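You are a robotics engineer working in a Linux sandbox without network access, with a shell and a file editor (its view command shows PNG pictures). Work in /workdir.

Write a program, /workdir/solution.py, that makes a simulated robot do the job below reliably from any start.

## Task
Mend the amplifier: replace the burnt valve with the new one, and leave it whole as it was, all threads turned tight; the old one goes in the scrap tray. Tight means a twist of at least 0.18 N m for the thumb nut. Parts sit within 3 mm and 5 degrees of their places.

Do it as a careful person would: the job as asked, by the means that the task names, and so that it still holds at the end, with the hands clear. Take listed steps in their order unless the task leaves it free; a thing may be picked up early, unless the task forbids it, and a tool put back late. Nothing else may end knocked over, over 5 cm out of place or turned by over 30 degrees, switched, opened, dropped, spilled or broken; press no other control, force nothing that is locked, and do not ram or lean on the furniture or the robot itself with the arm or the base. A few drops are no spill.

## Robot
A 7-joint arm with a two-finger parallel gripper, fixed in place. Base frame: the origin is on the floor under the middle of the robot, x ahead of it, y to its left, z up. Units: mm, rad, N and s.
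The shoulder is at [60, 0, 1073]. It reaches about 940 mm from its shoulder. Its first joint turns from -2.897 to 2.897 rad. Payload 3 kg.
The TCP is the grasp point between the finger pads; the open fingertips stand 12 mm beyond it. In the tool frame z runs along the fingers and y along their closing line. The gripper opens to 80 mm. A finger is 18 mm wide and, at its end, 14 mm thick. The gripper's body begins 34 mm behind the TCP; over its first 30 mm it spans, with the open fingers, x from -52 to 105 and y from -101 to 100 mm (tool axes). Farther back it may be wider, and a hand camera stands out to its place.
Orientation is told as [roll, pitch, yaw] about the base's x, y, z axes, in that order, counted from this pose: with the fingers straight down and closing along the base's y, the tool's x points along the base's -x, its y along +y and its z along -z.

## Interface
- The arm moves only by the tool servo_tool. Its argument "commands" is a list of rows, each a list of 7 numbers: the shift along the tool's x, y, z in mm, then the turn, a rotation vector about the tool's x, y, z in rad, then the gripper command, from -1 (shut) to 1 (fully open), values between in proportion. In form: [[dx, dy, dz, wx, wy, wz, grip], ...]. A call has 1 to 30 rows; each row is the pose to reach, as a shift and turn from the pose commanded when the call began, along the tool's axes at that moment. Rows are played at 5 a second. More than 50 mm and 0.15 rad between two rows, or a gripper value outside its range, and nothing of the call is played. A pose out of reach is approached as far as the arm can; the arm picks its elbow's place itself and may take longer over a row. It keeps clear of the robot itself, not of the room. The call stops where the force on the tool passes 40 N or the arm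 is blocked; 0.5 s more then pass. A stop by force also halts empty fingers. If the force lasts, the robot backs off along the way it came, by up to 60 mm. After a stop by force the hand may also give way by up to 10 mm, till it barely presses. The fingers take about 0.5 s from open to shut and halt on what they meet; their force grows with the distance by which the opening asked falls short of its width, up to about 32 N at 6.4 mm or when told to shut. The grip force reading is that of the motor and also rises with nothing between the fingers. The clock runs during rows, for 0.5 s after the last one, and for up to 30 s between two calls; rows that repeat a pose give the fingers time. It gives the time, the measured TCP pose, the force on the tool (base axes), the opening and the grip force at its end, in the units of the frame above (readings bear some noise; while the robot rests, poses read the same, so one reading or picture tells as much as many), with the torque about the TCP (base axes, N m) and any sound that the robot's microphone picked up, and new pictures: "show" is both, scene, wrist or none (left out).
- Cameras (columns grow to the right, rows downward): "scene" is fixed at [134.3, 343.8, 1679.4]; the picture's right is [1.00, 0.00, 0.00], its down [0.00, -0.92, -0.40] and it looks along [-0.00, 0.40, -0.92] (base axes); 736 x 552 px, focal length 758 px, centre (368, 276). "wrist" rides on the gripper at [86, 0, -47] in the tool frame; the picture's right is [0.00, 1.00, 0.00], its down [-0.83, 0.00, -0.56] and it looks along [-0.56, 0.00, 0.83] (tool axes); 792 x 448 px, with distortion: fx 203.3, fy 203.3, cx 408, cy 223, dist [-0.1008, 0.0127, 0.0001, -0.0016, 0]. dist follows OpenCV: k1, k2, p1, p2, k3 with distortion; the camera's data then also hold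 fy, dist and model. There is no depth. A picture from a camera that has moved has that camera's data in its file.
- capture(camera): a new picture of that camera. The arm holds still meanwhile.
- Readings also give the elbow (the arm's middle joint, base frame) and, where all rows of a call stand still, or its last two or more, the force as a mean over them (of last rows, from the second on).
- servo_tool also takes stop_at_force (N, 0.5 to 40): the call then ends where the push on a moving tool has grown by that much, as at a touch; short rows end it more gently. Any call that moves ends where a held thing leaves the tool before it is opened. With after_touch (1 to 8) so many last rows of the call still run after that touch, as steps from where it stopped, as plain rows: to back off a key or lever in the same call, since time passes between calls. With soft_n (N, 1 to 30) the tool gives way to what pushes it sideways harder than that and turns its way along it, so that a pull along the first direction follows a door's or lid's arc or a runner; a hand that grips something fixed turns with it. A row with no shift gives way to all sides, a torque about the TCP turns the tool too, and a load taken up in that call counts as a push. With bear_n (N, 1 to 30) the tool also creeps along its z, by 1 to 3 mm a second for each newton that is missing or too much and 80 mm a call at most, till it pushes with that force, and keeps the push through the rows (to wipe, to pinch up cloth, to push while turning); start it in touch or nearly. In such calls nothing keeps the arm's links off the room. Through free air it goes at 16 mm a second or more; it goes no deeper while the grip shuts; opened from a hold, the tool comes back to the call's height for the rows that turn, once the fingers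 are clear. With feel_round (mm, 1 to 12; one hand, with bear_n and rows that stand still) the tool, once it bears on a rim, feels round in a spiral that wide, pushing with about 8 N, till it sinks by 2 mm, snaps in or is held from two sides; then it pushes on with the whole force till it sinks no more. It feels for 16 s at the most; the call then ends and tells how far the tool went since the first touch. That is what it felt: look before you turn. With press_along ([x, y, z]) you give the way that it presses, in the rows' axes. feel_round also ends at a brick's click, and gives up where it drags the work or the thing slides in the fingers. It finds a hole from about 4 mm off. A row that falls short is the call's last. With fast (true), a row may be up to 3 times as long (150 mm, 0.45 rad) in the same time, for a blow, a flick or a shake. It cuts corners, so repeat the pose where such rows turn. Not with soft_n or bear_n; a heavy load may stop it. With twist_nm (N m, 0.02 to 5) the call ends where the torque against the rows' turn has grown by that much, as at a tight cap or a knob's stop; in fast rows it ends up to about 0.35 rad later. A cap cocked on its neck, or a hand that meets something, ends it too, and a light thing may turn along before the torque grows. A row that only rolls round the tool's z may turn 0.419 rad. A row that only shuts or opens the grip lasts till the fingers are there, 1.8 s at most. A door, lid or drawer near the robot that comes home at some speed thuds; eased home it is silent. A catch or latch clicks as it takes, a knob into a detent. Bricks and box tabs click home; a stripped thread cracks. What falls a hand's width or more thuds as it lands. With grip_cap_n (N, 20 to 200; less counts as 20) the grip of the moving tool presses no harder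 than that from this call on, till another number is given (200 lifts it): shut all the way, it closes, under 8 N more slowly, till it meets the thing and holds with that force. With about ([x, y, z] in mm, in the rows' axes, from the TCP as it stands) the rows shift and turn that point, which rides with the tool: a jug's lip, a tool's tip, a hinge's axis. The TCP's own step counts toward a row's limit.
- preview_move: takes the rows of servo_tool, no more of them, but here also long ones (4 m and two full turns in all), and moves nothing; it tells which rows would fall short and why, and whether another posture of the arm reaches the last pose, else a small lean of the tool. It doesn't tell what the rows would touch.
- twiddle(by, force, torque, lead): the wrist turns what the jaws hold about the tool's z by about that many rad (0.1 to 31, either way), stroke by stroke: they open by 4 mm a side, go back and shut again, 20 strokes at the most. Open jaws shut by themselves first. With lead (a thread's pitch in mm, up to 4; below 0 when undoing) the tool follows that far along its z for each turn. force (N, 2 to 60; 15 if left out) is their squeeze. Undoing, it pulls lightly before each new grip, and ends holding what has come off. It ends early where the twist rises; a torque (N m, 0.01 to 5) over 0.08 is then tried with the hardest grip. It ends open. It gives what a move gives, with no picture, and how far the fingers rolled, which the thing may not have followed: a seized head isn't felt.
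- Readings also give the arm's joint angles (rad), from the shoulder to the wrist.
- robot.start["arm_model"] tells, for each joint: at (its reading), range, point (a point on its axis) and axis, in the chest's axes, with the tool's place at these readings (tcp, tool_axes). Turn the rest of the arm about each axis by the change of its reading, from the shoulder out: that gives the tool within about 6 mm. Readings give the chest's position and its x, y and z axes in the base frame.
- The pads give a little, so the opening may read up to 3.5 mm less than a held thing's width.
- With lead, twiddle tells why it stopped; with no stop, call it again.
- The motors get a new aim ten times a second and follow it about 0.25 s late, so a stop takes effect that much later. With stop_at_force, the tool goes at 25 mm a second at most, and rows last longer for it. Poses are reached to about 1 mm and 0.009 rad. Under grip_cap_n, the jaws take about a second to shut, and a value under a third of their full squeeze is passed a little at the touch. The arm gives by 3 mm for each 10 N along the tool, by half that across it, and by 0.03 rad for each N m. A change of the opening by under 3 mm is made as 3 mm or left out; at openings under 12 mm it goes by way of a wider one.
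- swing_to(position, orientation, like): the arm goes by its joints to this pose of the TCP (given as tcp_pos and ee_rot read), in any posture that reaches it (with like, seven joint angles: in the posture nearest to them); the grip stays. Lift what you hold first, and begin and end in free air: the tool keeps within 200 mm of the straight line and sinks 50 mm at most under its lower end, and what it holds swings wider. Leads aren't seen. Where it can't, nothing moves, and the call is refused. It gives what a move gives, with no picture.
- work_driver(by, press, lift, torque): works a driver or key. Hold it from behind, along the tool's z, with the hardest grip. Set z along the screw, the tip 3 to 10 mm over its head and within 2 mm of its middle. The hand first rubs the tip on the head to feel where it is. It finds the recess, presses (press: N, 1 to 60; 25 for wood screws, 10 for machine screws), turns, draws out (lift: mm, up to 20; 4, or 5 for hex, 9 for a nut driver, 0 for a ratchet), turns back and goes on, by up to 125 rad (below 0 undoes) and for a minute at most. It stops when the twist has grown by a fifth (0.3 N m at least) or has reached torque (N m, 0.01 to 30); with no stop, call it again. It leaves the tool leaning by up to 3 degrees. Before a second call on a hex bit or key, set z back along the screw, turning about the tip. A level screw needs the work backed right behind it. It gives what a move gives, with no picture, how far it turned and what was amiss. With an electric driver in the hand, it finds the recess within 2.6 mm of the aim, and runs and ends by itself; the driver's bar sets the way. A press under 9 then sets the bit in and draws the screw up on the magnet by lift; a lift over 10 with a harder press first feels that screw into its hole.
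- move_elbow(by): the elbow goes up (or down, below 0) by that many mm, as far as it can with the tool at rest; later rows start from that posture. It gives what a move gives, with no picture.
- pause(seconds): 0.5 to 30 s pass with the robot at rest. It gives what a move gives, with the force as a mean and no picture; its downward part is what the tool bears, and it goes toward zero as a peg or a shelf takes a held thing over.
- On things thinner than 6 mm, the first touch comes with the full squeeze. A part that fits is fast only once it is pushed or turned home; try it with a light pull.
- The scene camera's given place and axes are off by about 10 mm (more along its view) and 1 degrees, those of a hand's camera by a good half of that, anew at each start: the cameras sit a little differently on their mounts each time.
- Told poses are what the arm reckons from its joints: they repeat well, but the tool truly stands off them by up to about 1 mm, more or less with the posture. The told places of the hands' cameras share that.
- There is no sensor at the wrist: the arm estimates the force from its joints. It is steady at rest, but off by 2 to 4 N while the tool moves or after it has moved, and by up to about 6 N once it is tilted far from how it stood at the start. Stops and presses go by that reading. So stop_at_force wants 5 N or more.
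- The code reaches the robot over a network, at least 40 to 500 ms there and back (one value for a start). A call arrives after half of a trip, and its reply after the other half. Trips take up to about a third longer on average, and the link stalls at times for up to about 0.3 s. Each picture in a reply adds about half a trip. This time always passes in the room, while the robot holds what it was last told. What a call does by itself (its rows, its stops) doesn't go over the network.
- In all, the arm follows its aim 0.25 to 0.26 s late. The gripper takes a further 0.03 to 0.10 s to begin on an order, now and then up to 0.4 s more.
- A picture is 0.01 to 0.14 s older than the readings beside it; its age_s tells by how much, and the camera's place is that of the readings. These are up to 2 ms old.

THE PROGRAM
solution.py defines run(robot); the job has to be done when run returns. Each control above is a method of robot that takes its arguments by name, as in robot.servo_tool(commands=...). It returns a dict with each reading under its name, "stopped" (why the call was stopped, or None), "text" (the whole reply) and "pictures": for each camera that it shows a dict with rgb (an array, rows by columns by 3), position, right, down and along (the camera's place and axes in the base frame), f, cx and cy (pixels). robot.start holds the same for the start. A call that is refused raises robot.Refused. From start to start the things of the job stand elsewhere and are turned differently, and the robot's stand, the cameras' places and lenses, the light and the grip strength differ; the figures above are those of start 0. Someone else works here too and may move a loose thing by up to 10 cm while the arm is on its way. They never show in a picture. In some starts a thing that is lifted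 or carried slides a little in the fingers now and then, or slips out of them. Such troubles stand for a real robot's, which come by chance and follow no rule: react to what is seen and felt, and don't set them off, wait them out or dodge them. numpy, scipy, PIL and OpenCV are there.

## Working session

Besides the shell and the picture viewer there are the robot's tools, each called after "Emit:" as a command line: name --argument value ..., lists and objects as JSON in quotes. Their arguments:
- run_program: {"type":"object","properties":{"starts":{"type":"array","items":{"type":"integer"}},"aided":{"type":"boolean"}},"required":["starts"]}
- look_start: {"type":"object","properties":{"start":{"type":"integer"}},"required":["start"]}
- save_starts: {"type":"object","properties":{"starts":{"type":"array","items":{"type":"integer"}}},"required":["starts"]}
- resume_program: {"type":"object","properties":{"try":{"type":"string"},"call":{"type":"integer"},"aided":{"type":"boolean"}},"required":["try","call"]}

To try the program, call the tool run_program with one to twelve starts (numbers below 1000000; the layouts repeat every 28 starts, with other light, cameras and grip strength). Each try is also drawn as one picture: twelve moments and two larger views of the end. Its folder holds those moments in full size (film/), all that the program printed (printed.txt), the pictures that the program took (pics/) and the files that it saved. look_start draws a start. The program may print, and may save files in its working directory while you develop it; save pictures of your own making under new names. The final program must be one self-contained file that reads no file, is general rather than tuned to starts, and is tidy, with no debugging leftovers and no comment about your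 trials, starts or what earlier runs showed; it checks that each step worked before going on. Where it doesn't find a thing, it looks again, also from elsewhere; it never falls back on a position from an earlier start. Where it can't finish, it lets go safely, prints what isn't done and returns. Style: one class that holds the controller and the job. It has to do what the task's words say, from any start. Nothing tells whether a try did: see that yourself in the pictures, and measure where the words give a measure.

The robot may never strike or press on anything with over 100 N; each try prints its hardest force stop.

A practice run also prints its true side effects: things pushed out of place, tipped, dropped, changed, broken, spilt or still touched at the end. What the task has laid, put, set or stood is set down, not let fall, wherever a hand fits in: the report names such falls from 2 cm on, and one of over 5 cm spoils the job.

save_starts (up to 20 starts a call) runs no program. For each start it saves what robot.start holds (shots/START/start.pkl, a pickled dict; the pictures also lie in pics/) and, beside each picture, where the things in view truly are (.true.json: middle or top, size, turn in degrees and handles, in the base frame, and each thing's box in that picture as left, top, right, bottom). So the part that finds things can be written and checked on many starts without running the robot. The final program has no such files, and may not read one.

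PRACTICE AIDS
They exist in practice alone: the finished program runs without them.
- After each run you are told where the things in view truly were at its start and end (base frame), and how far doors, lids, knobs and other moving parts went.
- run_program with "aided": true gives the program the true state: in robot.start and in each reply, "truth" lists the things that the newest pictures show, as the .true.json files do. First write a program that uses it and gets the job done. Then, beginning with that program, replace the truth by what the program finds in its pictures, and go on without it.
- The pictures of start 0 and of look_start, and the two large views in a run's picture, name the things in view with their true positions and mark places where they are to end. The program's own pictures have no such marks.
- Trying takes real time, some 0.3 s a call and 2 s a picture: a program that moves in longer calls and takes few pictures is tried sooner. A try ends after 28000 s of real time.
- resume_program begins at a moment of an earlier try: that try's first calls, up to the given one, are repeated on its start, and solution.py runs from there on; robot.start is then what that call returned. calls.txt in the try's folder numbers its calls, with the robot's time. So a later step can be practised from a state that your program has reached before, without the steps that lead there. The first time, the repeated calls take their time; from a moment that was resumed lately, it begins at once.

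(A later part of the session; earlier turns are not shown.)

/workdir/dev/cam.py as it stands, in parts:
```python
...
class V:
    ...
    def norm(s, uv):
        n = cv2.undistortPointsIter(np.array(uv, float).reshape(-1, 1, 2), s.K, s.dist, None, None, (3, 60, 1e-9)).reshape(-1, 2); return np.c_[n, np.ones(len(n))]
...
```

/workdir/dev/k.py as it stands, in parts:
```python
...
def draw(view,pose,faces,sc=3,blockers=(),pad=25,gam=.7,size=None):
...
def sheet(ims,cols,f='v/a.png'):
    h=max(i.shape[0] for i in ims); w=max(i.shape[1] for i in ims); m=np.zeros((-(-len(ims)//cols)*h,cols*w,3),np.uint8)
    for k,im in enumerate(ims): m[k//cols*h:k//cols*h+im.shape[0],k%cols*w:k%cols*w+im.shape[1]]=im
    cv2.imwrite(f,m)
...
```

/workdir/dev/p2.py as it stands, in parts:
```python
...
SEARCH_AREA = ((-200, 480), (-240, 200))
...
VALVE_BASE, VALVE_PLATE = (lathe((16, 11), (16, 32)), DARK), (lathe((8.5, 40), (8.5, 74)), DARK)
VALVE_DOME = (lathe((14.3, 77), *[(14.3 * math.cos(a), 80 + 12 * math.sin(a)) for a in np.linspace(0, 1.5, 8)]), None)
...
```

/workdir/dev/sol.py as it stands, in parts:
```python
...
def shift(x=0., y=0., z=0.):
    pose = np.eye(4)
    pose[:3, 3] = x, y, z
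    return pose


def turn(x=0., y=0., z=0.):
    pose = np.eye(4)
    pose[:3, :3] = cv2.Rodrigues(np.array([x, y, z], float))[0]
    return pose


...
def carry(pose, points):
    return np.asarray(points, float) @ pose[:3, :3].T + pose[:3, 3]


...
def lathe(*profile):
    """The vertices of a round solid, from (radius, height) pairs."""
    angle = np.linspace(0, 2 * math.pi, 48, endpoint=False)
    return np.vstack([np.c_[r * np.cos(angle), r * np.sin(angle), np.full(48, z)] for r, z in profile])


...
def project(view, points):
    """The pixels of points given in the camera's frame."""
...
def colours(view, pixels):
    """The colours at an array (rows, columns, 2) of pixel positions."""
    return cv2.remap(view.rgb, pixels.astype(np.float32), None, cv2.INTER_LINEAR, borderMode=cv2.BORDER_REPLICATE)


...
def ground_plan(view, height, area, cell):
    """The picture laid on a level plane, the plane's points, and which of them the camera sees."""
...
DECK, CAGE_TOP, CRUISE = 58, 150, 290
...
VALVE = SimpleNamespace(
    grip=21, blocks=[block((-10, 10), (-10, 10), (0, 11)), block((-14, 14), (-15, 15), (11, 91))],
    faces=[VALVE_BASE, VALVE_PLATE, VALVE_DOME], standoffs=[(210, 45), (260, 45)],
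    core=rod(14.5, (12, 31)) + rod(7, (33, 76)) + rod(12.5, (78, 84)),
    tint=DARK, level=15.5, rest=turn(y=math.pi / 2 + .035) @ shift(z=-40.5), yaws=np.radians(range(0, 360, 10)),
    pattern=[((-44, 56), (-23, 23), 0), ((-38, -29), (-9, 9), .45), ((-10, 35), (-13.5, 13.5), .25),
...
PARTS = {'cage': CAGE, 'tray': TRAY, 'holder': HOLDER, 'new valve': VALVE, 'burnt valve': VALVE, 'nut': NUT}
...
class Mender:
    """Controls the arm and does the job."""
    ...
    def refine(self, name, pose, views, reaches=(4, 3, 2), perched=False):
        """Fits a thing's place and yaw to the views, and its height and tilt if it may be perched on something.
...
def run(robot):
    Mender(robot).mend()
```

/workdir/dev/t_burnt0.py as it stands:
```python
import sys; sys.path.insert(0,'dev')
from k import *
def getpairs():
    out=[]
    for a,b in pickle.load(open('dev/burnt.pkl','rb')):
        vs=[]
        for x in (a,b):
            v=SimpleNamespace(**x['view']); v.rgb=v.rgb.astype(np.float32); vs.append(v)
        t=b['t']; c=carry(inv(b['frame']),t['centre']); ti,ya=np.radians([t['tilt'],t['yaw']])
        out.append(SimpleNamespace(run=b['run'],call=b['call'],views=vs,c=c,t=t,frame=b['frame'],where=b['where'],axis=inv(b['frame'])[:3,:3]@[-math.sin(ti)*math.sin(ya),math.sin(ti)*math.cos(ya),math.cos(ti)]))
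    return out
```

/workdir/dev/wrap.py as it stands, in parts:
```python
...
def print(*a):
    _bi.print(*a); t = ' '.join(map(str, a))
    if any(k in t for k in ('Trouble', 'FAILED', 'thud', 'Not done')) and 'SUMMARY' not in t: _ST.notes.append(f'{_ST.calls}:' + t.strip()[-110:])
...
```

```bash
cd /workdir; cat > dev/t_burnt.py <<'E'
import sys; sys.path.insert(0,'dev')
from t_burnt0 import *
BURNT_BANDS = [((13, 18), (-1.05, .03, -.03)), ((30, 40, 55, 70), (-.9, .35, .3)), ((80, 86), (.35, 0, -.03))]
def tone_likeness(view, points, tone):
    pixels = project(view, points.reshape(-1, 3)).reshape(len(points), -1, 2)
    red, green, blue = np.log((colours(view, pixels) + 10) / (np.median(view.rgb, (0, 1)) + 10)).transpose(2, 0, 1)
    misses = (np.stack([green, red - green, green - blue], -1) - tone) / (.4, .13, .25)
    return np.exp(-.5 * (misses ** 2).sum(-1)).reshape(points.shape[:-1])

def burnt_likeness(views, middles, axes):
    score = 1
    for view in views:
        seen, along = carry(view.eye, middles)[..., None, :], (axes @ view.eye[:3, :3].T)[..., None, :]
        across = np.cross(along, seen); across /= norm(across, axis=-1, keepdims=True)
        facing = np.cross(along, across)
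        for heights, tone in BURNT_BANDS:
            z, side = np.array(list(itertools.product(heights, (-.6, .6)))).T[..., None]
            points = seen + (z - 45.5) * along + 13 * (side * across + .8 * facing)
            score = score * (.05 + tone_likeness(view, points, tone).mean(-1))
    return score ** (1 / len(views) / 3)

def hunt(views, area=SEARCH_AREA):
    places = np.stack(np.meshgrid(*(np.arange(*span, 6) for span in (*area, (15, 130)))), -1)
    brown = np.prod([tone_likeness(view, carry(view.eye, places), BURNT_BANDS[1][1]) for view in views], 0)
    middles = places.reshape(-1, 3)[np.argsort(-brown.ravel())[:1000], None]
    random = np.random.default_rng(0)
    axes = random.normal(size=(1000, 150, 3))
    for size in (1, .6, .3, 0):
        axes /= norm(axes, axis=-1, keepdims=True)
        score = burnt_likeness(views, middles, axes)
        best = np.unravel_index(np.argsort(-score.ravel())[:30], score.shape)
        middles, axes = (np.broadcast_to(a, axes.shape)[best][:, None] + random.normal(0, spread * size, (30, 150, 3)) for a, spread in ((middles, 4), (axes, .12)))
    return middles[0, 0], axes[0, 0], score.max()
if __name__=='__main__':
  m=Mender.__new__(Mender)
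  for p in getpairs():
    t=time.time(); c,ax,sc=hunt(p.views); m.where=p.where
    side=np.cross(ax,(0,0,-1)); side/=norm(side)
    pose=shift(*c-45.5*ax); pose[:3,:3]=np.c_[np.cross(side,ax),side,ax]
    q,share=m.refine('burnt valve',pose,p.views,(4,3,2),True)
    print(p.run,p.call,p.t['tilt'],f"sc {sc:.2f} err {norm(c-p.c):.1f} {np.degrees(np.arccos(min(1,ax@p.axis))):.0f} | share {share:.2f} err {norm(carry(q,(0,0,45.5))-p.c):.1f} {np.degrees(np.arccos(min(1,q[:3,2]@p.axis))):.0f}  t {time.time()-t:.1f}",p.c.round(), c.round() if norm(c-p.c)>20 else '',flush=True)
E
timeout 570 python dev/t_burnt.py
```

```text
065_start80 92 0 sc 0.54 err 17.1 17 | share 0.32 err 14.3 18  t 2.2 [36.  0. 92.] 
065_start80 220 92 sc 0.43 err 337.1 91 | share 0.05 err 338.6 92  t 2.0 [267.  42.  18.] [  66. -203.  133.]
065_start81 92 0 sc 0.60 err 12.3 18 | share 0.39 err 9.9 16  t 1.9 [36.  0. 93.] 
065_start81 128 92 sc 0.56 err 228.9 131 | share 0.13 err 230.1 130  t 1.9 [247.  46.  19.] [ 141. -155.   41.]
065_start82 72 0 sc 0.44 err 103.9 28 | share 0.28 err 101.3 30  t 2.0 [37. -0. 93.] [ 93.  84. 118.]
065_start82 135 92 sc 0.81 err 16.8 160 | share 0.65 err 4.7 172  t 1.9 [246.  52.  19.] 
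065_start83 92 0 sc 0.57 err 15.7 19 | share 0.36 err 12.0 20  t 1.7 [35. -0. 93.] 
065_start83 224 92 sc 0.54 err 44.8 82 | share 0.30 err 49.9 85  t 1.8 [247.  46.  19.] [251.  22.  56.]
065_start85 95 0 sc 0.58 err 15.5 17 | share 0.28 err 16.5 17  t 2.0 [35. -1. 92.] 
065_start85 235 92 sc 0.61 err 13.3 58 | share 0.09 err 12.7 56  t 2.1 [265.  47.  18.] 
065_start86 94 0 sc 0.55 err 12.9 23 | share 0.47 err 11.9 21  t 1.9 [36. -0. 93.] 
065_start86 230 92 sc 0.58 err 8.3 22 | share 0.25 err 6.2 26  t 2.0 [244.  41.  19.] 
065_start87 93 0 sc 0.58 err 17.5 23 | share 0.45 err 17.0 20  t 2.1 [35. -0. 93.] 
065_start87 95 0 sc 0.52 err 14.7 105 | share 0.24 err 19.3 105  t 1.9 [35. -0. 93.] 
065_start89 85 0 sc 0.53 err 16.0 19 | share 0.30 err 13.9 19  t 2.1 [36.  1. 93.] 
065_start89 220 92 sc 0.42 err 445.9 116 | share 0.12 err 449.6 111  t 2.1 [266.  44.  19.] [-130. -155.   63.]
065_start91 83 0 sc 0.54 err 107.5 53 | share 0.00 err 107.5 53  t 1.8 [36. -0. 93.] [-44.  30.  28.]
065_start91 201 92 sc 0.41 err 510.5 53 | share 0.08 err 510.1 54  t 2.1 [265.  44.  19.] [-172. -219.   14.]
065_start93 85 0 sc 0.56 err 15.4 19 | share 0.35 err 11.9 19  t 2.1 [36. -0. 93.] 
065_start93 124 92 sc 0.72 err 11.2 3 | share 0.52 err 3.1 4  t 2.0 [246.  46.  19.] 
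065_start96 84 0 sc 0.54 err 18.0 31 | share 0.29 err 15.9 27  t 2.1 [37.  1. 93.] 
065_start96 120 92 sc 0.53 err 382.5 46 | share 0.11 err 383.9 42  t 2.0 [267.  63.  19.] [-105.   80.  110.]
065_start97 84 0 sc 0.56 err 78.3 87 | share 0.51 err 77.9 83  t 2.2 [36.  0. 93.] [-25.  24.  49.]
065_start97 235 92 sc 0.43 err 298.5 75 | share 0.18 err 297.4 80  t 2.1 [266.  47.  19.] [  40. -121.  118.]
069_start100 84 0 sc 0.58 err 5.7 12 | share 0.77 err 1.1 0  t 1.9 [36.  0. 93.] 
069_start100 112 92 sc 0.83 err 5.9 2 | share 0.52 err 4.2 2  t 1.9 [282.  63.  19.] 
069_start100 114 92 sc 0.85 err 6.6 1 | share 0.53 err 1.2 1  t 1.9 [282.  63.  19.] 
069_start100 116 92 sc 0.89 err 12.0 4 | share 0.44 err 1.7 2  t 2.0 [282.  63.  19.] 
069_start100 118 92 sc 0.82 err 1.7 3 | share 0.43 err 3.5 2  t 2.2 [281.  64.  19.] 
069_start100 122 92 sc 0.74 err 2.3 5 | share 0.47 err 3.2 4  t 2.1 [281.  65.  19.] 
069_start100 124 92 sc 0.69 err 3.9 2 | share 0.45 err 4.2 8  t 1.8 [280.  67.  19.] 
069_start100 127 92 sc 0.50 err 37.6 78 | share 0.17 err 35.9 76  t 1.9 [281.  63.  19.] [287. 100.  25.]
069_start100 130 92 sc 0.50 err 204.5 158 | share 0.24 err 198.7 154  t 2.0 [279.  68.  19.] [ 97.  86. 111.]
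069_start101 63 0 sc 0.49 err 130.0 80 | share 0.29 err 130.3 81  t 1.8 [36.  1. 93.] [-71.  62. 134.]
069_start101 65 0 sc 0.48 err 174.4 91 | share 0.29 err 177.9 86  t 1.9 [36.  1. 93.] [-116.   85.  106.]
069_start101 67 0 sc 0.47 err 133.5 86 | share 0.58 err 133.6 86  t 2.0 [36.  1. 93.] [117. 105.  76.]
069_start101 69 0 sc 0.47 err 163.5 87 | share 0.27 err 163.1 87  t 2.0 [36.  1. 93.] [-93. 100. 106.]
069_start101 71 0 sc 0.45 err 162.5 71 | share 0.28 err 162.5 76  t 2.1 [36.  1. 93.] [-90. 100. 120.]
069_start101 144 122 sc 0.50 err 7.0 89 | share 0.47 err 1.3 92  t 1.9 [  32. -152.   35.] 
069_start101 146 122 sc 0.52 err 4.8 85 | share 0.34 err 6.9 83  t 1.8 [  32. -152.   35.] 
069_start101 152 122 sc 0.55 err 20.7 130 | share 0.18 err 19.3 128  t 2.1 [  32. -152.   35.] [  21. -150.   52.]
069_start101 154 122 sc 0.60 err 17.6 129 | share 0.25 err 17.7 132  t 2.0 [  32. -152.   35.] 
069_start102 63 0 sc 0.54 err 180.1 90 | share 0.38 err 177.4 90  t 1.9 [36.  0. 93.] [-117.   95.  100.]
069_start102 115 92 sc 0.77 err 2.0 3 | share 0.51 err 0.8 6  t 2.2 [243.  46.  19.] 
069_start102 117 92 sc 0.76 err 1.9 2 | share 0.53 err 0.6 4  t 1.9 [243.  46.  19.] 
069_start102 121 92 sc 0.67 err 3.1 3 | share 0.48 err 1.3 7  t 1.9 [243.  46.  19.] 
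069_start102 125 92 sc 0.74 err 3.9 5 | share 0.52 err 2.2 4  t 1.9 [243.  46.  19.] 
069_start102 127 92 sc 0.66 err 3.5 4 | share 0.51 err 2.2 4  t 1.9 [243.  46.  19.] 
069_start102 129 92 sc 0.76 err 1.2 7 | share 0.56 err 0.3 3  t 1.9 [243.  46.  19.] 
069_start102 137 92 sc 0.63 err 6.3 6 | share 0.45 err 1.0 3  t 1.9 [243.  46.  19.] 
069_start102 162 92 sc 0.66 err 4.9 4 | share 0.49 err 3.2 4  t 2.3 [243.  46.  19.] 
069_start103 87 0 sc 0.57 err 14.7 19 | share 0.37 err 9.2 14  t 2.1 [37. -0. 93.] 
069_start103 114 0 sc 0.61 err 11.7 14 | share 0.43 err 5.9 10  t 1.9 [ 77.  -1. 103.] 
069_start103 118 0 sc 0.61 err 11.1 14 | share 0.44 err 6.2 11  t 1.9 [ 77.  -1. 103.] 
069_start103 124 0 sc 0.72 err 8.4 12 | share 0.40 err 7.1 11  t 2.0 [ 77.  -1. 103.] 
069_start103 126 0 sc 0.54 err 12.9 22 | share 0.63 err 7.7 15  t 1.9 [ 77.  -1. 103.] 
069_start103 129 0 sc 0.56 err 16.9 100 | share 0.35 err 17.1 93  t 1.8 [ 77.  -1. 103.] 
069_start103 132 0 sc 0.53 err 190.1 102 | share 0.17 err 189.3 99  t 2.0 [ 77.  -1. 103.] [-87.  95.  97.]
069_start103 134 0 sc 0.58 err 89.9 29 | share 0.13 err 89.3 32  t 2.1 [ 77.  -1. 103.] [ 86.  85. 130.]
069_start103 139 0 sc 0.57 err 11.6 16 | share 0.35 err 6.5 12  t 2.1 [ 77.  -1. 103.] 
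069_start104 63 0 sc 0.49 err 104.1 14 | share 0.30 err 101.1 9  t 2.0 [37.  1. 93.] [ 83.  93. 107.]
069_start104 65 0 sc 0.51 err 106.6 2 | share 0.18 err 107.8 7  t 2.0 [37.  1. 93.] [ 94.  90. 103.]
069_start104 113 0 sc 0.55 err 113.7 58 | share 0.00 err 113.7 58  t 2.0 [37.  1. 93.] [-44.  36.  21.]
069_start104 144 92 sc 0.83 err 10.4 7 | share 0.39 err 4.1 3  t 2.0 [165.  -4.  15.] 
069_start104 146 92 sc 0.77 err 8.8 6 | share 0.31 err 3.4 3  t 2.0 [165.  -4.  15.] 
069_start104 148 92 sc 0.77 err 8.7 12 | share 0.20 err 13.3 15  t 2.1 [165.  -4.  15.] 
069_start104 150 92 sc 0.83 err 14.0 23 | share 0.28 err 16.0 26  t 1.7 [165.  -4.  15.] 
069_start104 154 92 sc 0.81 err 6.8 5 | share 0.34 err 2.0 1  t 1.8 [165.  -4.  15.] 
069_start104 156 92 sc 0.74 err 6.5 9 | share 0.39 err 1.3 3  t 1.9 [165.  -4.  15.] 
069_start105 85 0 sc 0.55 err 17.8 30 | share 0.31 err 15.5 27  t 1.8 [36.  0. 92.] 
069_start105 115 92 sc 0.75 err 34.2 108 | share 0.39 err 36.3 110  t 1.9 [173. 149.  14.] [168. 137.  46.]
069_start105 117 92 sc 0.80 err 4.6 7 | share 0.37 err 10.3 6  t 1.7 [173. 149.  14.] 
069_start105 119 92 sc 0.81 err 3.4 12 | share 0.54 err 1.4 11  t 1.9 [173. 149.  14.] 
069_start105 124 92 sc 0.61 err 24.1 61 | share 0.32 err 28.9 57  t 2.0 [173. 149.  14.] [190. 166.   9.]
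069_start106 85 0 sc 0.59 err 13.5 20 | share 0.40 err 8.9 14  t 2.2 [36. -0. 92.] 
069_start106 114 92 sc 0.70 err 11.4 168 | share 0.34 err 7.5 167  t 2.2 [18. 35. 72.] 
069_start106 116 92 sc 0.70 err 12.3 164 | share 0.34 err 7.8 167  t 2.2 [18. 35. 72.] 
069_start106 120 92 sc 0.72 err 6.6 169 | share 0.30 err 10.7 167  t 2.1 [18. 35. 72.] 
069_start106 122 92 sc 0.72 err 18.2 144 | share 0.27 err 16.3 152  t 1.9 [18. 35. 72.] 
069_start106 125 92 sc 0.67 err 6.8 168 | share 0.41 err 8.8 175  t 1.9 [18. 35. 72.] 
069_start106 127 92 sc 0.66 err 8.6 168 | share 0.25 err 8.3 168  t 1.8 [18. 35. 72.] 
069_start106 129 92 sc 0.50 err 133.8 89 | share 0.00 err 133.8 89  t 1.9 [18. 35. 72.] [-60. 131.  22.]
069_start106 131 92 sc 0.53 err 33.1 21 | share 0.00 err 33.1 21  t 2.1 [18. 35. 72.] [13. 24. 41.]
069_start107 69 0 sc 0.46 err 182.5 85 | share 0.62 err 179.4 83  t 1.8 [37.  0. 92.] [-116.  100.   96.]
069_start107 71 0 sc 0.46 err 163.2 77 | share 0.20 err 163.2 80  t 2.0 [37.  0. 92.] [-106.   76.  117.]
069_start107 75 0 sc 0.48 err 222.6 126 | share 0.25 err 220.5 126  t 2.0 [37.  0. 92.] [247. -11.  18.]
069_start107 78 0 sc 0.47 err 201.7 116 | share 0.16 err 200.2 119  t 1.8 [37.  0. 92.] [232. -15.  42.]
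069_start107 82 0 sc 0.48 err 159.6 52 | share 0.22 err 159.0 53  t 1.9 [37.  0. 92.] [-100.   78.  119.]
069_start107 84 0 sc 0.45 err 164.5 129 | share 0.24 err 165.1 125  t 2.0 [37.  0. 92.] [131. 134. 109.]
069_start107 87 0 sc 0.49 err 161.3 104 | share 0.35 err 163.2 102  t 1.8 [37.  0. 92.] [-88. 101. 107.]
069_start107 90 0 sc 0.48 err 116.9 38 | share 0.20 err 115.5 39  t 1.9 [37.  0. 92.] [ 92. 101.  73.]
069_start107 92 0 sc 0.54 err 109.6 47 | share 0.14 err 110.8 50  t 1.9 [37.  0. 92.] [ 88.  96. 110.]
069_start98 82 0 sc 0.56 err 14.7 20 | share 0.41 err 9.3 13  t 1.9 [37.  0. 92.] 
069_start98 118 92 sc 0.78 err 11.4 4 | share 0.30 err 10.6 4  t 2.2 [245.  45.  18.] 
069_start98 137 92 sc 0.77 err 13.9 4 | share 0.55 err 5.6 3  t 2.0 [245.  45.  18.] 
069_start98 163 92 sc 0.70 err 2.8 3 | share 0.52 err 1.1 4  t 1.8 [245.  45.  18.] 
069_start98 165 92 sc 0.77 err 6.1 9 | share 0.59 err 2.4 4  t 2.0 [245.  45.  18.] 
069_start98 208 92 sc 0.51 err 286.8 81 | share 0.48 err 286.6 78  t 1.8 [245.  45.  18.] [-31.  -9.  76.]
069_start98 247 92 sc 0.39 err 359.0 92 | share 0.04 err 358.8 93  t 2.1 [245.  45.  18.] [  27. -236.   65.]
069_start99 96 0 sc 0.57 err 6.7 12 | share 0.57 err 4.0 3  t 2.1 [36.  0. 92.] 
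069_start99 121 92 sc 0.65 err 24.6 72 | share 0.25 err 25.7 68  t 1.8 [36. 55. 72.] [41. 55. 96.]
069_start99 123 92 sc 0.64 err 20.3 85 | share 0.34 err 22.6 94  t 1.9 [36. 55. 72.] [42. 64. 90.]
069_start99 127 92 sc 0.60 err 22.8 45 | share 0.30 err 21.2 40  t 1.9 [36. 55. 72.] [44. 54. 94.]
069_start99 129 92 sc 0.59 err 32.6 119 | share 0.43 err 34.1 122  t 1.9 [36. 55. 72.] [ 53.  50. 100.]
069_start99 132 92 sc 0.59 err 22.0 54 | share 0.40 err 23.2 44  t 1.9 [36. 55. 72.] [39. 77. 72.]
069_start99 135 92 sc 0.74 err 5.8 5 | share 0.44 err 3.2 6  t 1.9 [36. 55. 72.] 
069_start99 137 92 sc 0.75 err 3.4 8 | share 0.52 err 0.8 2  t 1.9 [36. 55. 72.] 
069_start99 142 92 sc 0.77 err 3.1 27 | share 0.24 err 3.7 25  t 1.8 [36. 55. 72.] 
055_start16 92 0 sc 0.56 err 107.2 42 | share 0.00 err 107.2 42  t 1.8 [35. -0. 92.] [-41.  35.  24.]
055_start16 137 92 sc 0.67 err 24.9 4 | share 0.40 err 21.2 13  t 1.9 [245.  49.  18.] [260.  65.   7.]
055_start56 99 0 sc 0.56 err 13.0 23 | share 0.18 err 13.2 24  t 1.8 [36.  0. 93.] 
055_start56 142 92 sc 0.76 err 21.6 4 | share 0.43 err 14.3 5  t 1.8 [247.  50.  19.] [260.  64.  10.]
055_start73 85 0 sc 0.54 err 6.1 12 | share 0.58 err 1.8 2  t 1.9 [36. -0. 93.] 
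055_start73 120 92 sc 0.43 err 263.3 87 | share 0.00 err 263.3 87  t 1.9 [  93. -116.   19.] [ 66. 144.  49.]
055_start74 88 0 sc 0.60 err 7.1 11 | share 0.74 err 2.5 0  t 1.8 [38.  0. 92.] 
055_start74 206 92 sc 0.62 err 11.7 8 | share 0.29 err 6.7 2  t 1.9 [245.  44.  18.] 
055_start75 85 0 sc 0.59 err 6.6 10 | share 0.70 err 1.7 0  t 1.9 [36. -0. 92.] 
055_start75 125 92 sc 0.83 err 10.5 3 | share 0.59 err 3.8 1  t 1.8 [265.  48.  18.] 
055_start77 109 0 sc 0.55 err 77.4 92 | share 0.43 err 81.5 86  t 1.6 [36. -1. 92.] [-25.  23.  51.]
055_start77 148 92 sc 0.65 err 19.8 4 | share 0.59 err 6.3 3  t 1.7 [246.  39.  18.] 
055_start78 81 0 sc 0.57 err 5.8 12 | share 0.60 err 3.9 3  t 1.7 [36. -0. 93.] 
055_start78 220 92 sc 0.52 err 7.4 4 | share 0.32 err 4.2 4  t 1.9 [266.  47.  19.] 
055_start79 92 0 sc 0.56 err 5.8 11 | share 0.77 err 0.9 0  t 2.0 [36. -0. 93.] 
055_start79 130 92 sc 0.80 err 8.3 1 | share 0.62 err 1.5 1  t 1.7 [319. 101.  19.] 
```

```bash
cd /workdir; cat > /tmp/d.py <<'E'
import sys; sys.path.insert(0,'dev')
from t_burnt0 import *
ims=[]
for p in getpairs():
    if (p.run,p.call) in (('069_start100',116),('069_start104',148),('069_start102',117),('069_start103',124),('069_start99',137),('069_start105',119)):
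      for v in p.views:
        ax=p.axis; side=np.cross(ax,(0.01,0,-1)); side/=norm(side)
        pose=shift(*p.c-45.5*ax); pose[:3,:3]=np.c_[np.cross(side,ax),side,ax]
        ims.append(draw(v,v.eye@pose,[VALVE_BASE,VALVE_DOME],size=330,pad=10))
sheet(ims,4)
E
python /tmp/d.py
```

```text
(no output)
```

View /workdir/v/a.png

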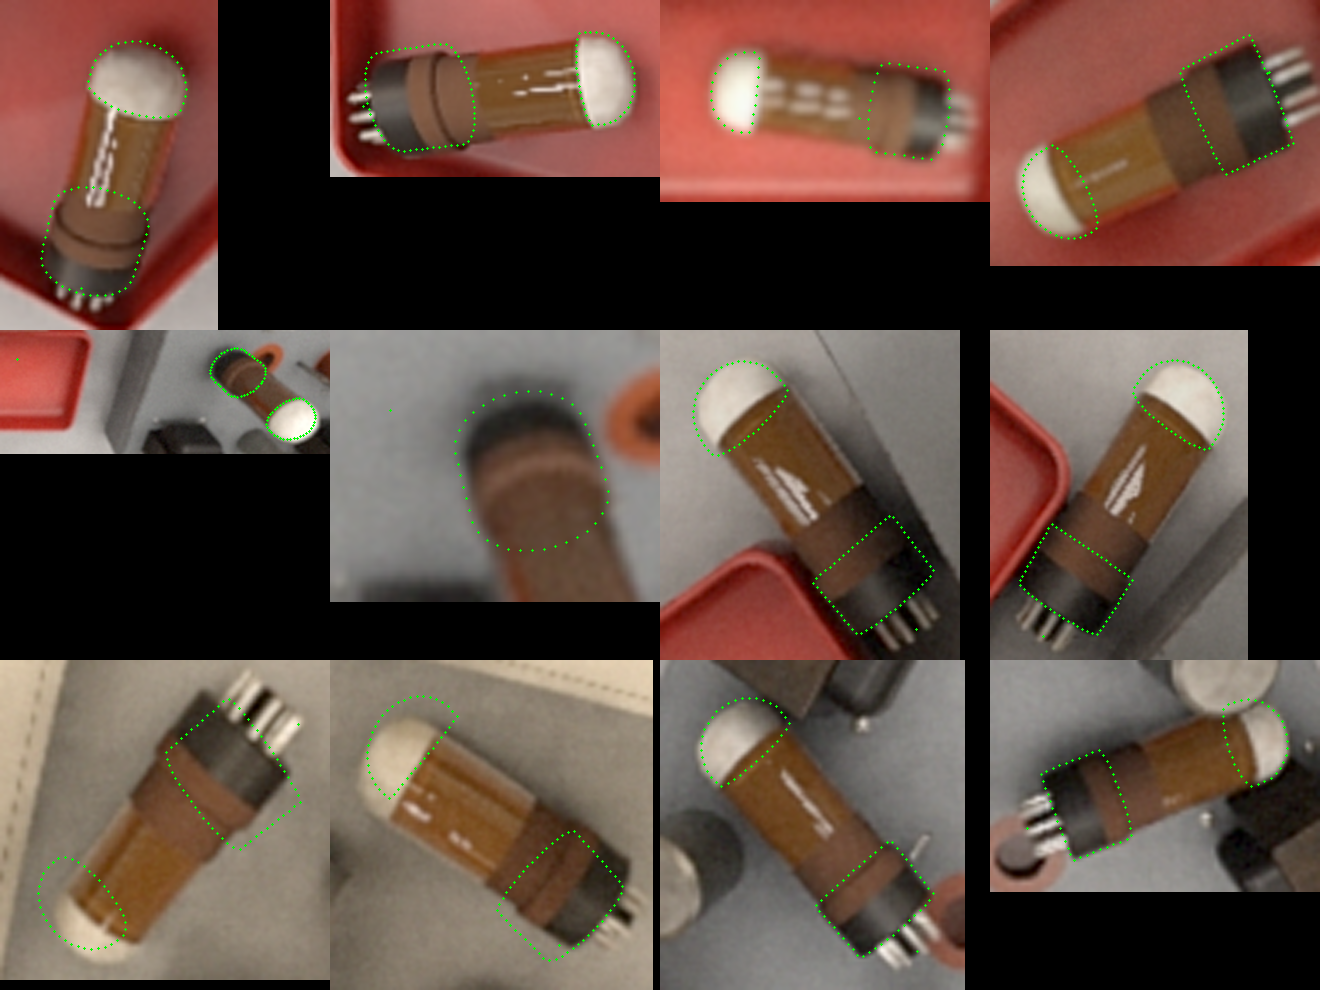

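```bash
cd /workdir; cat > dev/t_burnt.py <<'E'
import sys; sys.path.insert(0,'dev')
from t_burnt0 import *
import sol
BURNT_BANDS = [((14, 19), (-1.05, .03, -.03)), ((30, 42, 56, 70), (-.9, .35, .3)), ((80, 85), (.3, 0, -.03))]
def burnt_likeness(view, poses):
    """How well the burnt valve's dark base, brown glass and white dome show in a view, for each of some poses."""
    foot, along = ((view.eye @ poses)[:, None, :3, k] for k in (3, 2))
    across = np.cross(along, foot)
    across /= norm(across, axis=2, keepdims=True)
    grey, score = np.median(view.rgb[::4, ::4], (0, 1)), 1
    for heights, tone in BURNT_BANDS:
        z, side = np.array(list(itertools.product(heights, (-9, 0, 9)))).T[..., None]
        points = foot + z * along + side * across + np.sqrt(13 ** 2 - side ** 2) * np.cross(along, across)
        rgb = colours(view, project(view, points.reshape(-1, 3)).reshape(len(poses), -1, 2))
        red, green, blue = np.log((rgb + 10) / (grey + 10)).transpose(2, 0, 1)
        misses = (np.stack([green, red - green, green - blue], 2) - tone) / (.4, .12, .25)
        score = score * np.exp(-.5 * norm(misses, axis=2) ** 2).mean(1)
    return score

def hunt(views, area=SEARCH_AREA):
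    out=[]
    for floor, pitch in itertools.product((0, DECK), np.radians([-50, -35, -20, -2, 15, 30, 45, 90])):
        rest = turn(y=math.pi / 2 - pitch) @ shift(z=-48)
        height = floor - min(carry(rest, np.vstack([VALVE_BASE[0], VALVE_DOME[0], lathe((9,0))]))[:, 2])
        brown = 0
        for view in views:
            rgb, points, valid = ground_plan(view, height, area, 4)
            red, green, blue = np.log((rgb + 10) / (np.median(view.rgb[::4, ::4], (0, 1)) + 10)).transpose(2, 0, 1)
            misses = (np.stack([green, red - green, green - blue], 2) - BURNT_BANDS[1][1]) / (.4, .12, .25)
            brown = brown + cv2.blur(np.exp(-.5 * norm(misses, axis=2) ** 2) * valid, (5, 5))
        top = points.reshape(-1, 3)[np.argsort(-brown.ravel())[:200]]
        turns = np.array([turn(z=yaw) @ rest for yaw in np.radians(range(0, 360, 10 if pitch < 1.5 else 360))])
        poses = (np.array([shift(*p) for p in top])[:, None] @ turns).reshape(-1, 4, 4)
        score = np.mean([burnt_likeness(view, poses) ** (1 / 3) for view in views], 0)
        out.append((poses[score.argmax()], score.max(), floor, pitch))
    return sorted(out,key=lambda o:-o[1])
if __name__=='__main__':
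  m=Mender.__new__(Mender)
  FACES=[(lathe((16, 11), (16, 32), (14.3, 77)), None), VALVE_DOME]
  PARTS['burnt valve']=SimpleNamespace(**{**vars(VALVE),'faces':FACES})
  for p in getpairs():
    if p.t['tilt']==0 and p.run!='069_start103' and 'cage' in p.where and p.where['cage'][2,3]>50: tag='COVERED'
    else: tag=''
    if not p.run.startswith('069'): continue
    t=time.time(); m.where=p.where; res=[]
    for pose,sc,floor,pitch in hunt(p.views)[:4]:
        q,share=m.refine('burnt valve',pose,p.views,(5,3,2),abs(pitch)>.1 and pitch<1.5 or norm(pose[:2,3]-(36,0))<8)
        res.append((sc*share,sc,share,q,floor,pitch))
    _,sc,share,q,floor,pitch=max(res,key=lambda r:r[0]); e=norm(carry(q,(0,0,45.5))-p.c)
    print(p.run[9:],p.call,p.t['tilt'],tag,f"{sc:.2f} {share:.2f} f{floor} p{np.degrees(pitch):.0f} err {e:.1f} {np.degrees(np.arccos(min(1,abs(q[:3,2]@p.axis)))):.0f}",'BAD' if e>8 else '',flush=True)
  print(time.time()-t)
E
timeout 570 python dev/t_burnt.py | paste - - | column -t -s$'\t'
```

```text
bash: column: command not found
```

```bash
cd /workdir; timeout 570 python dev/t_burnt.py > /tmp/o.txt; grep -v COVERED /tmp/o.txt | paste - - ; grep COVERED /tmp/o.txt | cut -d' ' -f5,6 | tr '\n' ';'
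```

```text
100 84 0  0.39 0.77 f0 p45 err 94.4 44 BAD	100 112 92  0.60 0.75 f0 p-2 err 6.0 1 
100 114 92  0.58 0.72 f0 p-2 err 4.0 1 	100 116 92  0.68 0.62 f0 p-2 err 4.1 1 
100 118 92  0.62 0.66 f0 p-2 err 3.9 2 	100 122 92  0.55 0.68 f0 p-2 err 3.7 2 
100 124 92  0.46 0.58 f0 p-2 err 5.2 2 	100 127 92  0.26 0.79 f0 p-2 err 9.1 2 BAD
100 130 92  0.33 0.43 f58 p15 err 192.0 11 BAD	101 144 122  0.41 0.83 f0 p-35 err 1.4 88 
101 146 122  0.41 0.53 f0 p-35 err 15.4 87 BAD	101 152 122  0.45 0.78 f0 p-35 err 1.8 88 
101 154 122  0.42 0.73 f0 p-35 err 2.6 88 	102 115 92  0.54 0.68 f0 p-2 err 3.4 4 
102 117 92  0.46 0.84 f0 p15 err 1.0 4 	102 121 92  0.53 0.58 f0 p-2 err 3.0 3 
102 125 92  0.46 0.76 f0 p15 err 1.0 8 	102 127 92  0.49 0.70 f0 p-2 err 3.3 3 
102 129 92  0.56 0.80 f0 p-20 err 0.2 3 	102 137 92  0.49 0.68 f0 p-2 err 3.2 3 
102 162 92  0.50 0.72 f0 p-2 err 3.5 4 	103 87 0  0.41 0.42 f0 p30 err 101.3 55 BAD
103 114 0  0.43 0.78 f58 p90 err 1.3 0 	103 118 0  0.42 0.79 f58 p90 err 1.3 0 
103 124 0  0.53 0.72 f58 p90 err 2.3 0 	103 126 0  0.38 0.48 f58 p45 err 14.7 40 BAD
103 129 0  0.42 0.35 f58 p30 err 23.1 49 BAD	103 132 0  0.30 0.32 f58 p45 err 7.4 46 
103 134 0  0.44 0.26 f58 p-20 err 100.9 67 BAD	103 139 0  0.37 0.77 f58 p90 err 1.1 0 
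104 113 0  0.44 0.87 f0 p30 err 97.5 55 BAD	104 144 92  0.66 0.68 f0 p-20 err 12.1 12 BAD
104 146 92  0.62 0.51 f0 p-20 err 6.9 7 	104 148 92  0.63 0.56 f0 p-2 err 0.7 2 
104 150 92  0.67 0.39 f0 p-20 err 13.2 23 BAD	104 154 92  0.65 0.67 f0 p-2 err 0.9 3 
104 156 92  0.63 0.66 f0 p-2 err 1.3 3 	105 85 0  0.38 0.79 f0 p30 err 97.5 56 BAD
105 115 92  0.55 0.68 f0 p30 err 17.8 39 BAD	105 117 92  0.67 0.58 f0 p-2 err 1.3 11 
105 119 92  0.69 0.65 f0 p-2 err 1.1 11 	105 124 92  0.45 0.43 f0 p30 err 13.1 39 BAD
106 85 0  0.40 0.78 f0 p30 err 97.8 56 BAD	106 114 92  0.60 0.75 f58 p-2 err 1.6 4 
106 116 92  0.58 0.76 f58 p-2 err 1.6 4 	106 120 92  0.64 0.77 f58 p-2 err 1.6 4 
106 122 92  0.63 0.74 f58 p-2 err 1.6 4 	106 125 92  0.58 0.72 f58 p-2 err 1.5 4 
106 127 92  0.53 0.64 f58 p-2 err 1.6 4 	106 129 92  0.35 0.19 f58 p-2 err 285.9 37 BAD
106 131 92  0.36 0.70 f58 p-2 err 1.7 4 	98 82 0  0.38 0.59 f0 p30 err 96.9 56 BAD
98 118 92  0.59 0.71 f0 p-2 err 5.2 4 	98 137 92  0.62 0.72 f0 p-2 err 5.0 3 
98 163 92  0.58 0.69 f0 p-2 err 3.6 4 	98 165 92  0.66 0.77 f0 p-2 err 4.5 3 
98 208 92  0.28 0.55 f0 p-2 err 3.1 1 	98 247 92  0.27 0.72 f0 p-2 err 12.7 5 BAD
99 96 0  0.38 0.56 f0 p45 err 86.6 42 BAD	99 121 92  0.50 0.50 f58 p-2 err 5.1 10 
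99 123 92  0.51 0.58 f58 p-2 err 5.3 10 	99 127 92  0.46 0.70 f58 p-2 err 4.5 5 
99 129 92  0.42 0.51 f58 p30 err 14.9 40 BAD	99 132 92  0.43 0.60 f0 p30 err 79.6 34 BAD
99 135 92  0.64 0.67 f58 p-2 err 1.1 1 	99 137 92  0.70 0.69 f58 p-2 err 1.2 1 
99 142 92  0.61 0.79 f58 p-2 err 1.1 1 	2.6441173553466797
0.30 0.80;0.26 0.60;0.32 0.23;0.28 0.31;0.25 0.28;0.39 0.55;0.34 0.50;0.36 0.33;0.31 0.52;0.28 0.44;0.30 0.25;0.32 0.29;0.29 0.50;0.24 0.33;0.27 0.50;0.34 0.22;0.39 0.30;
```

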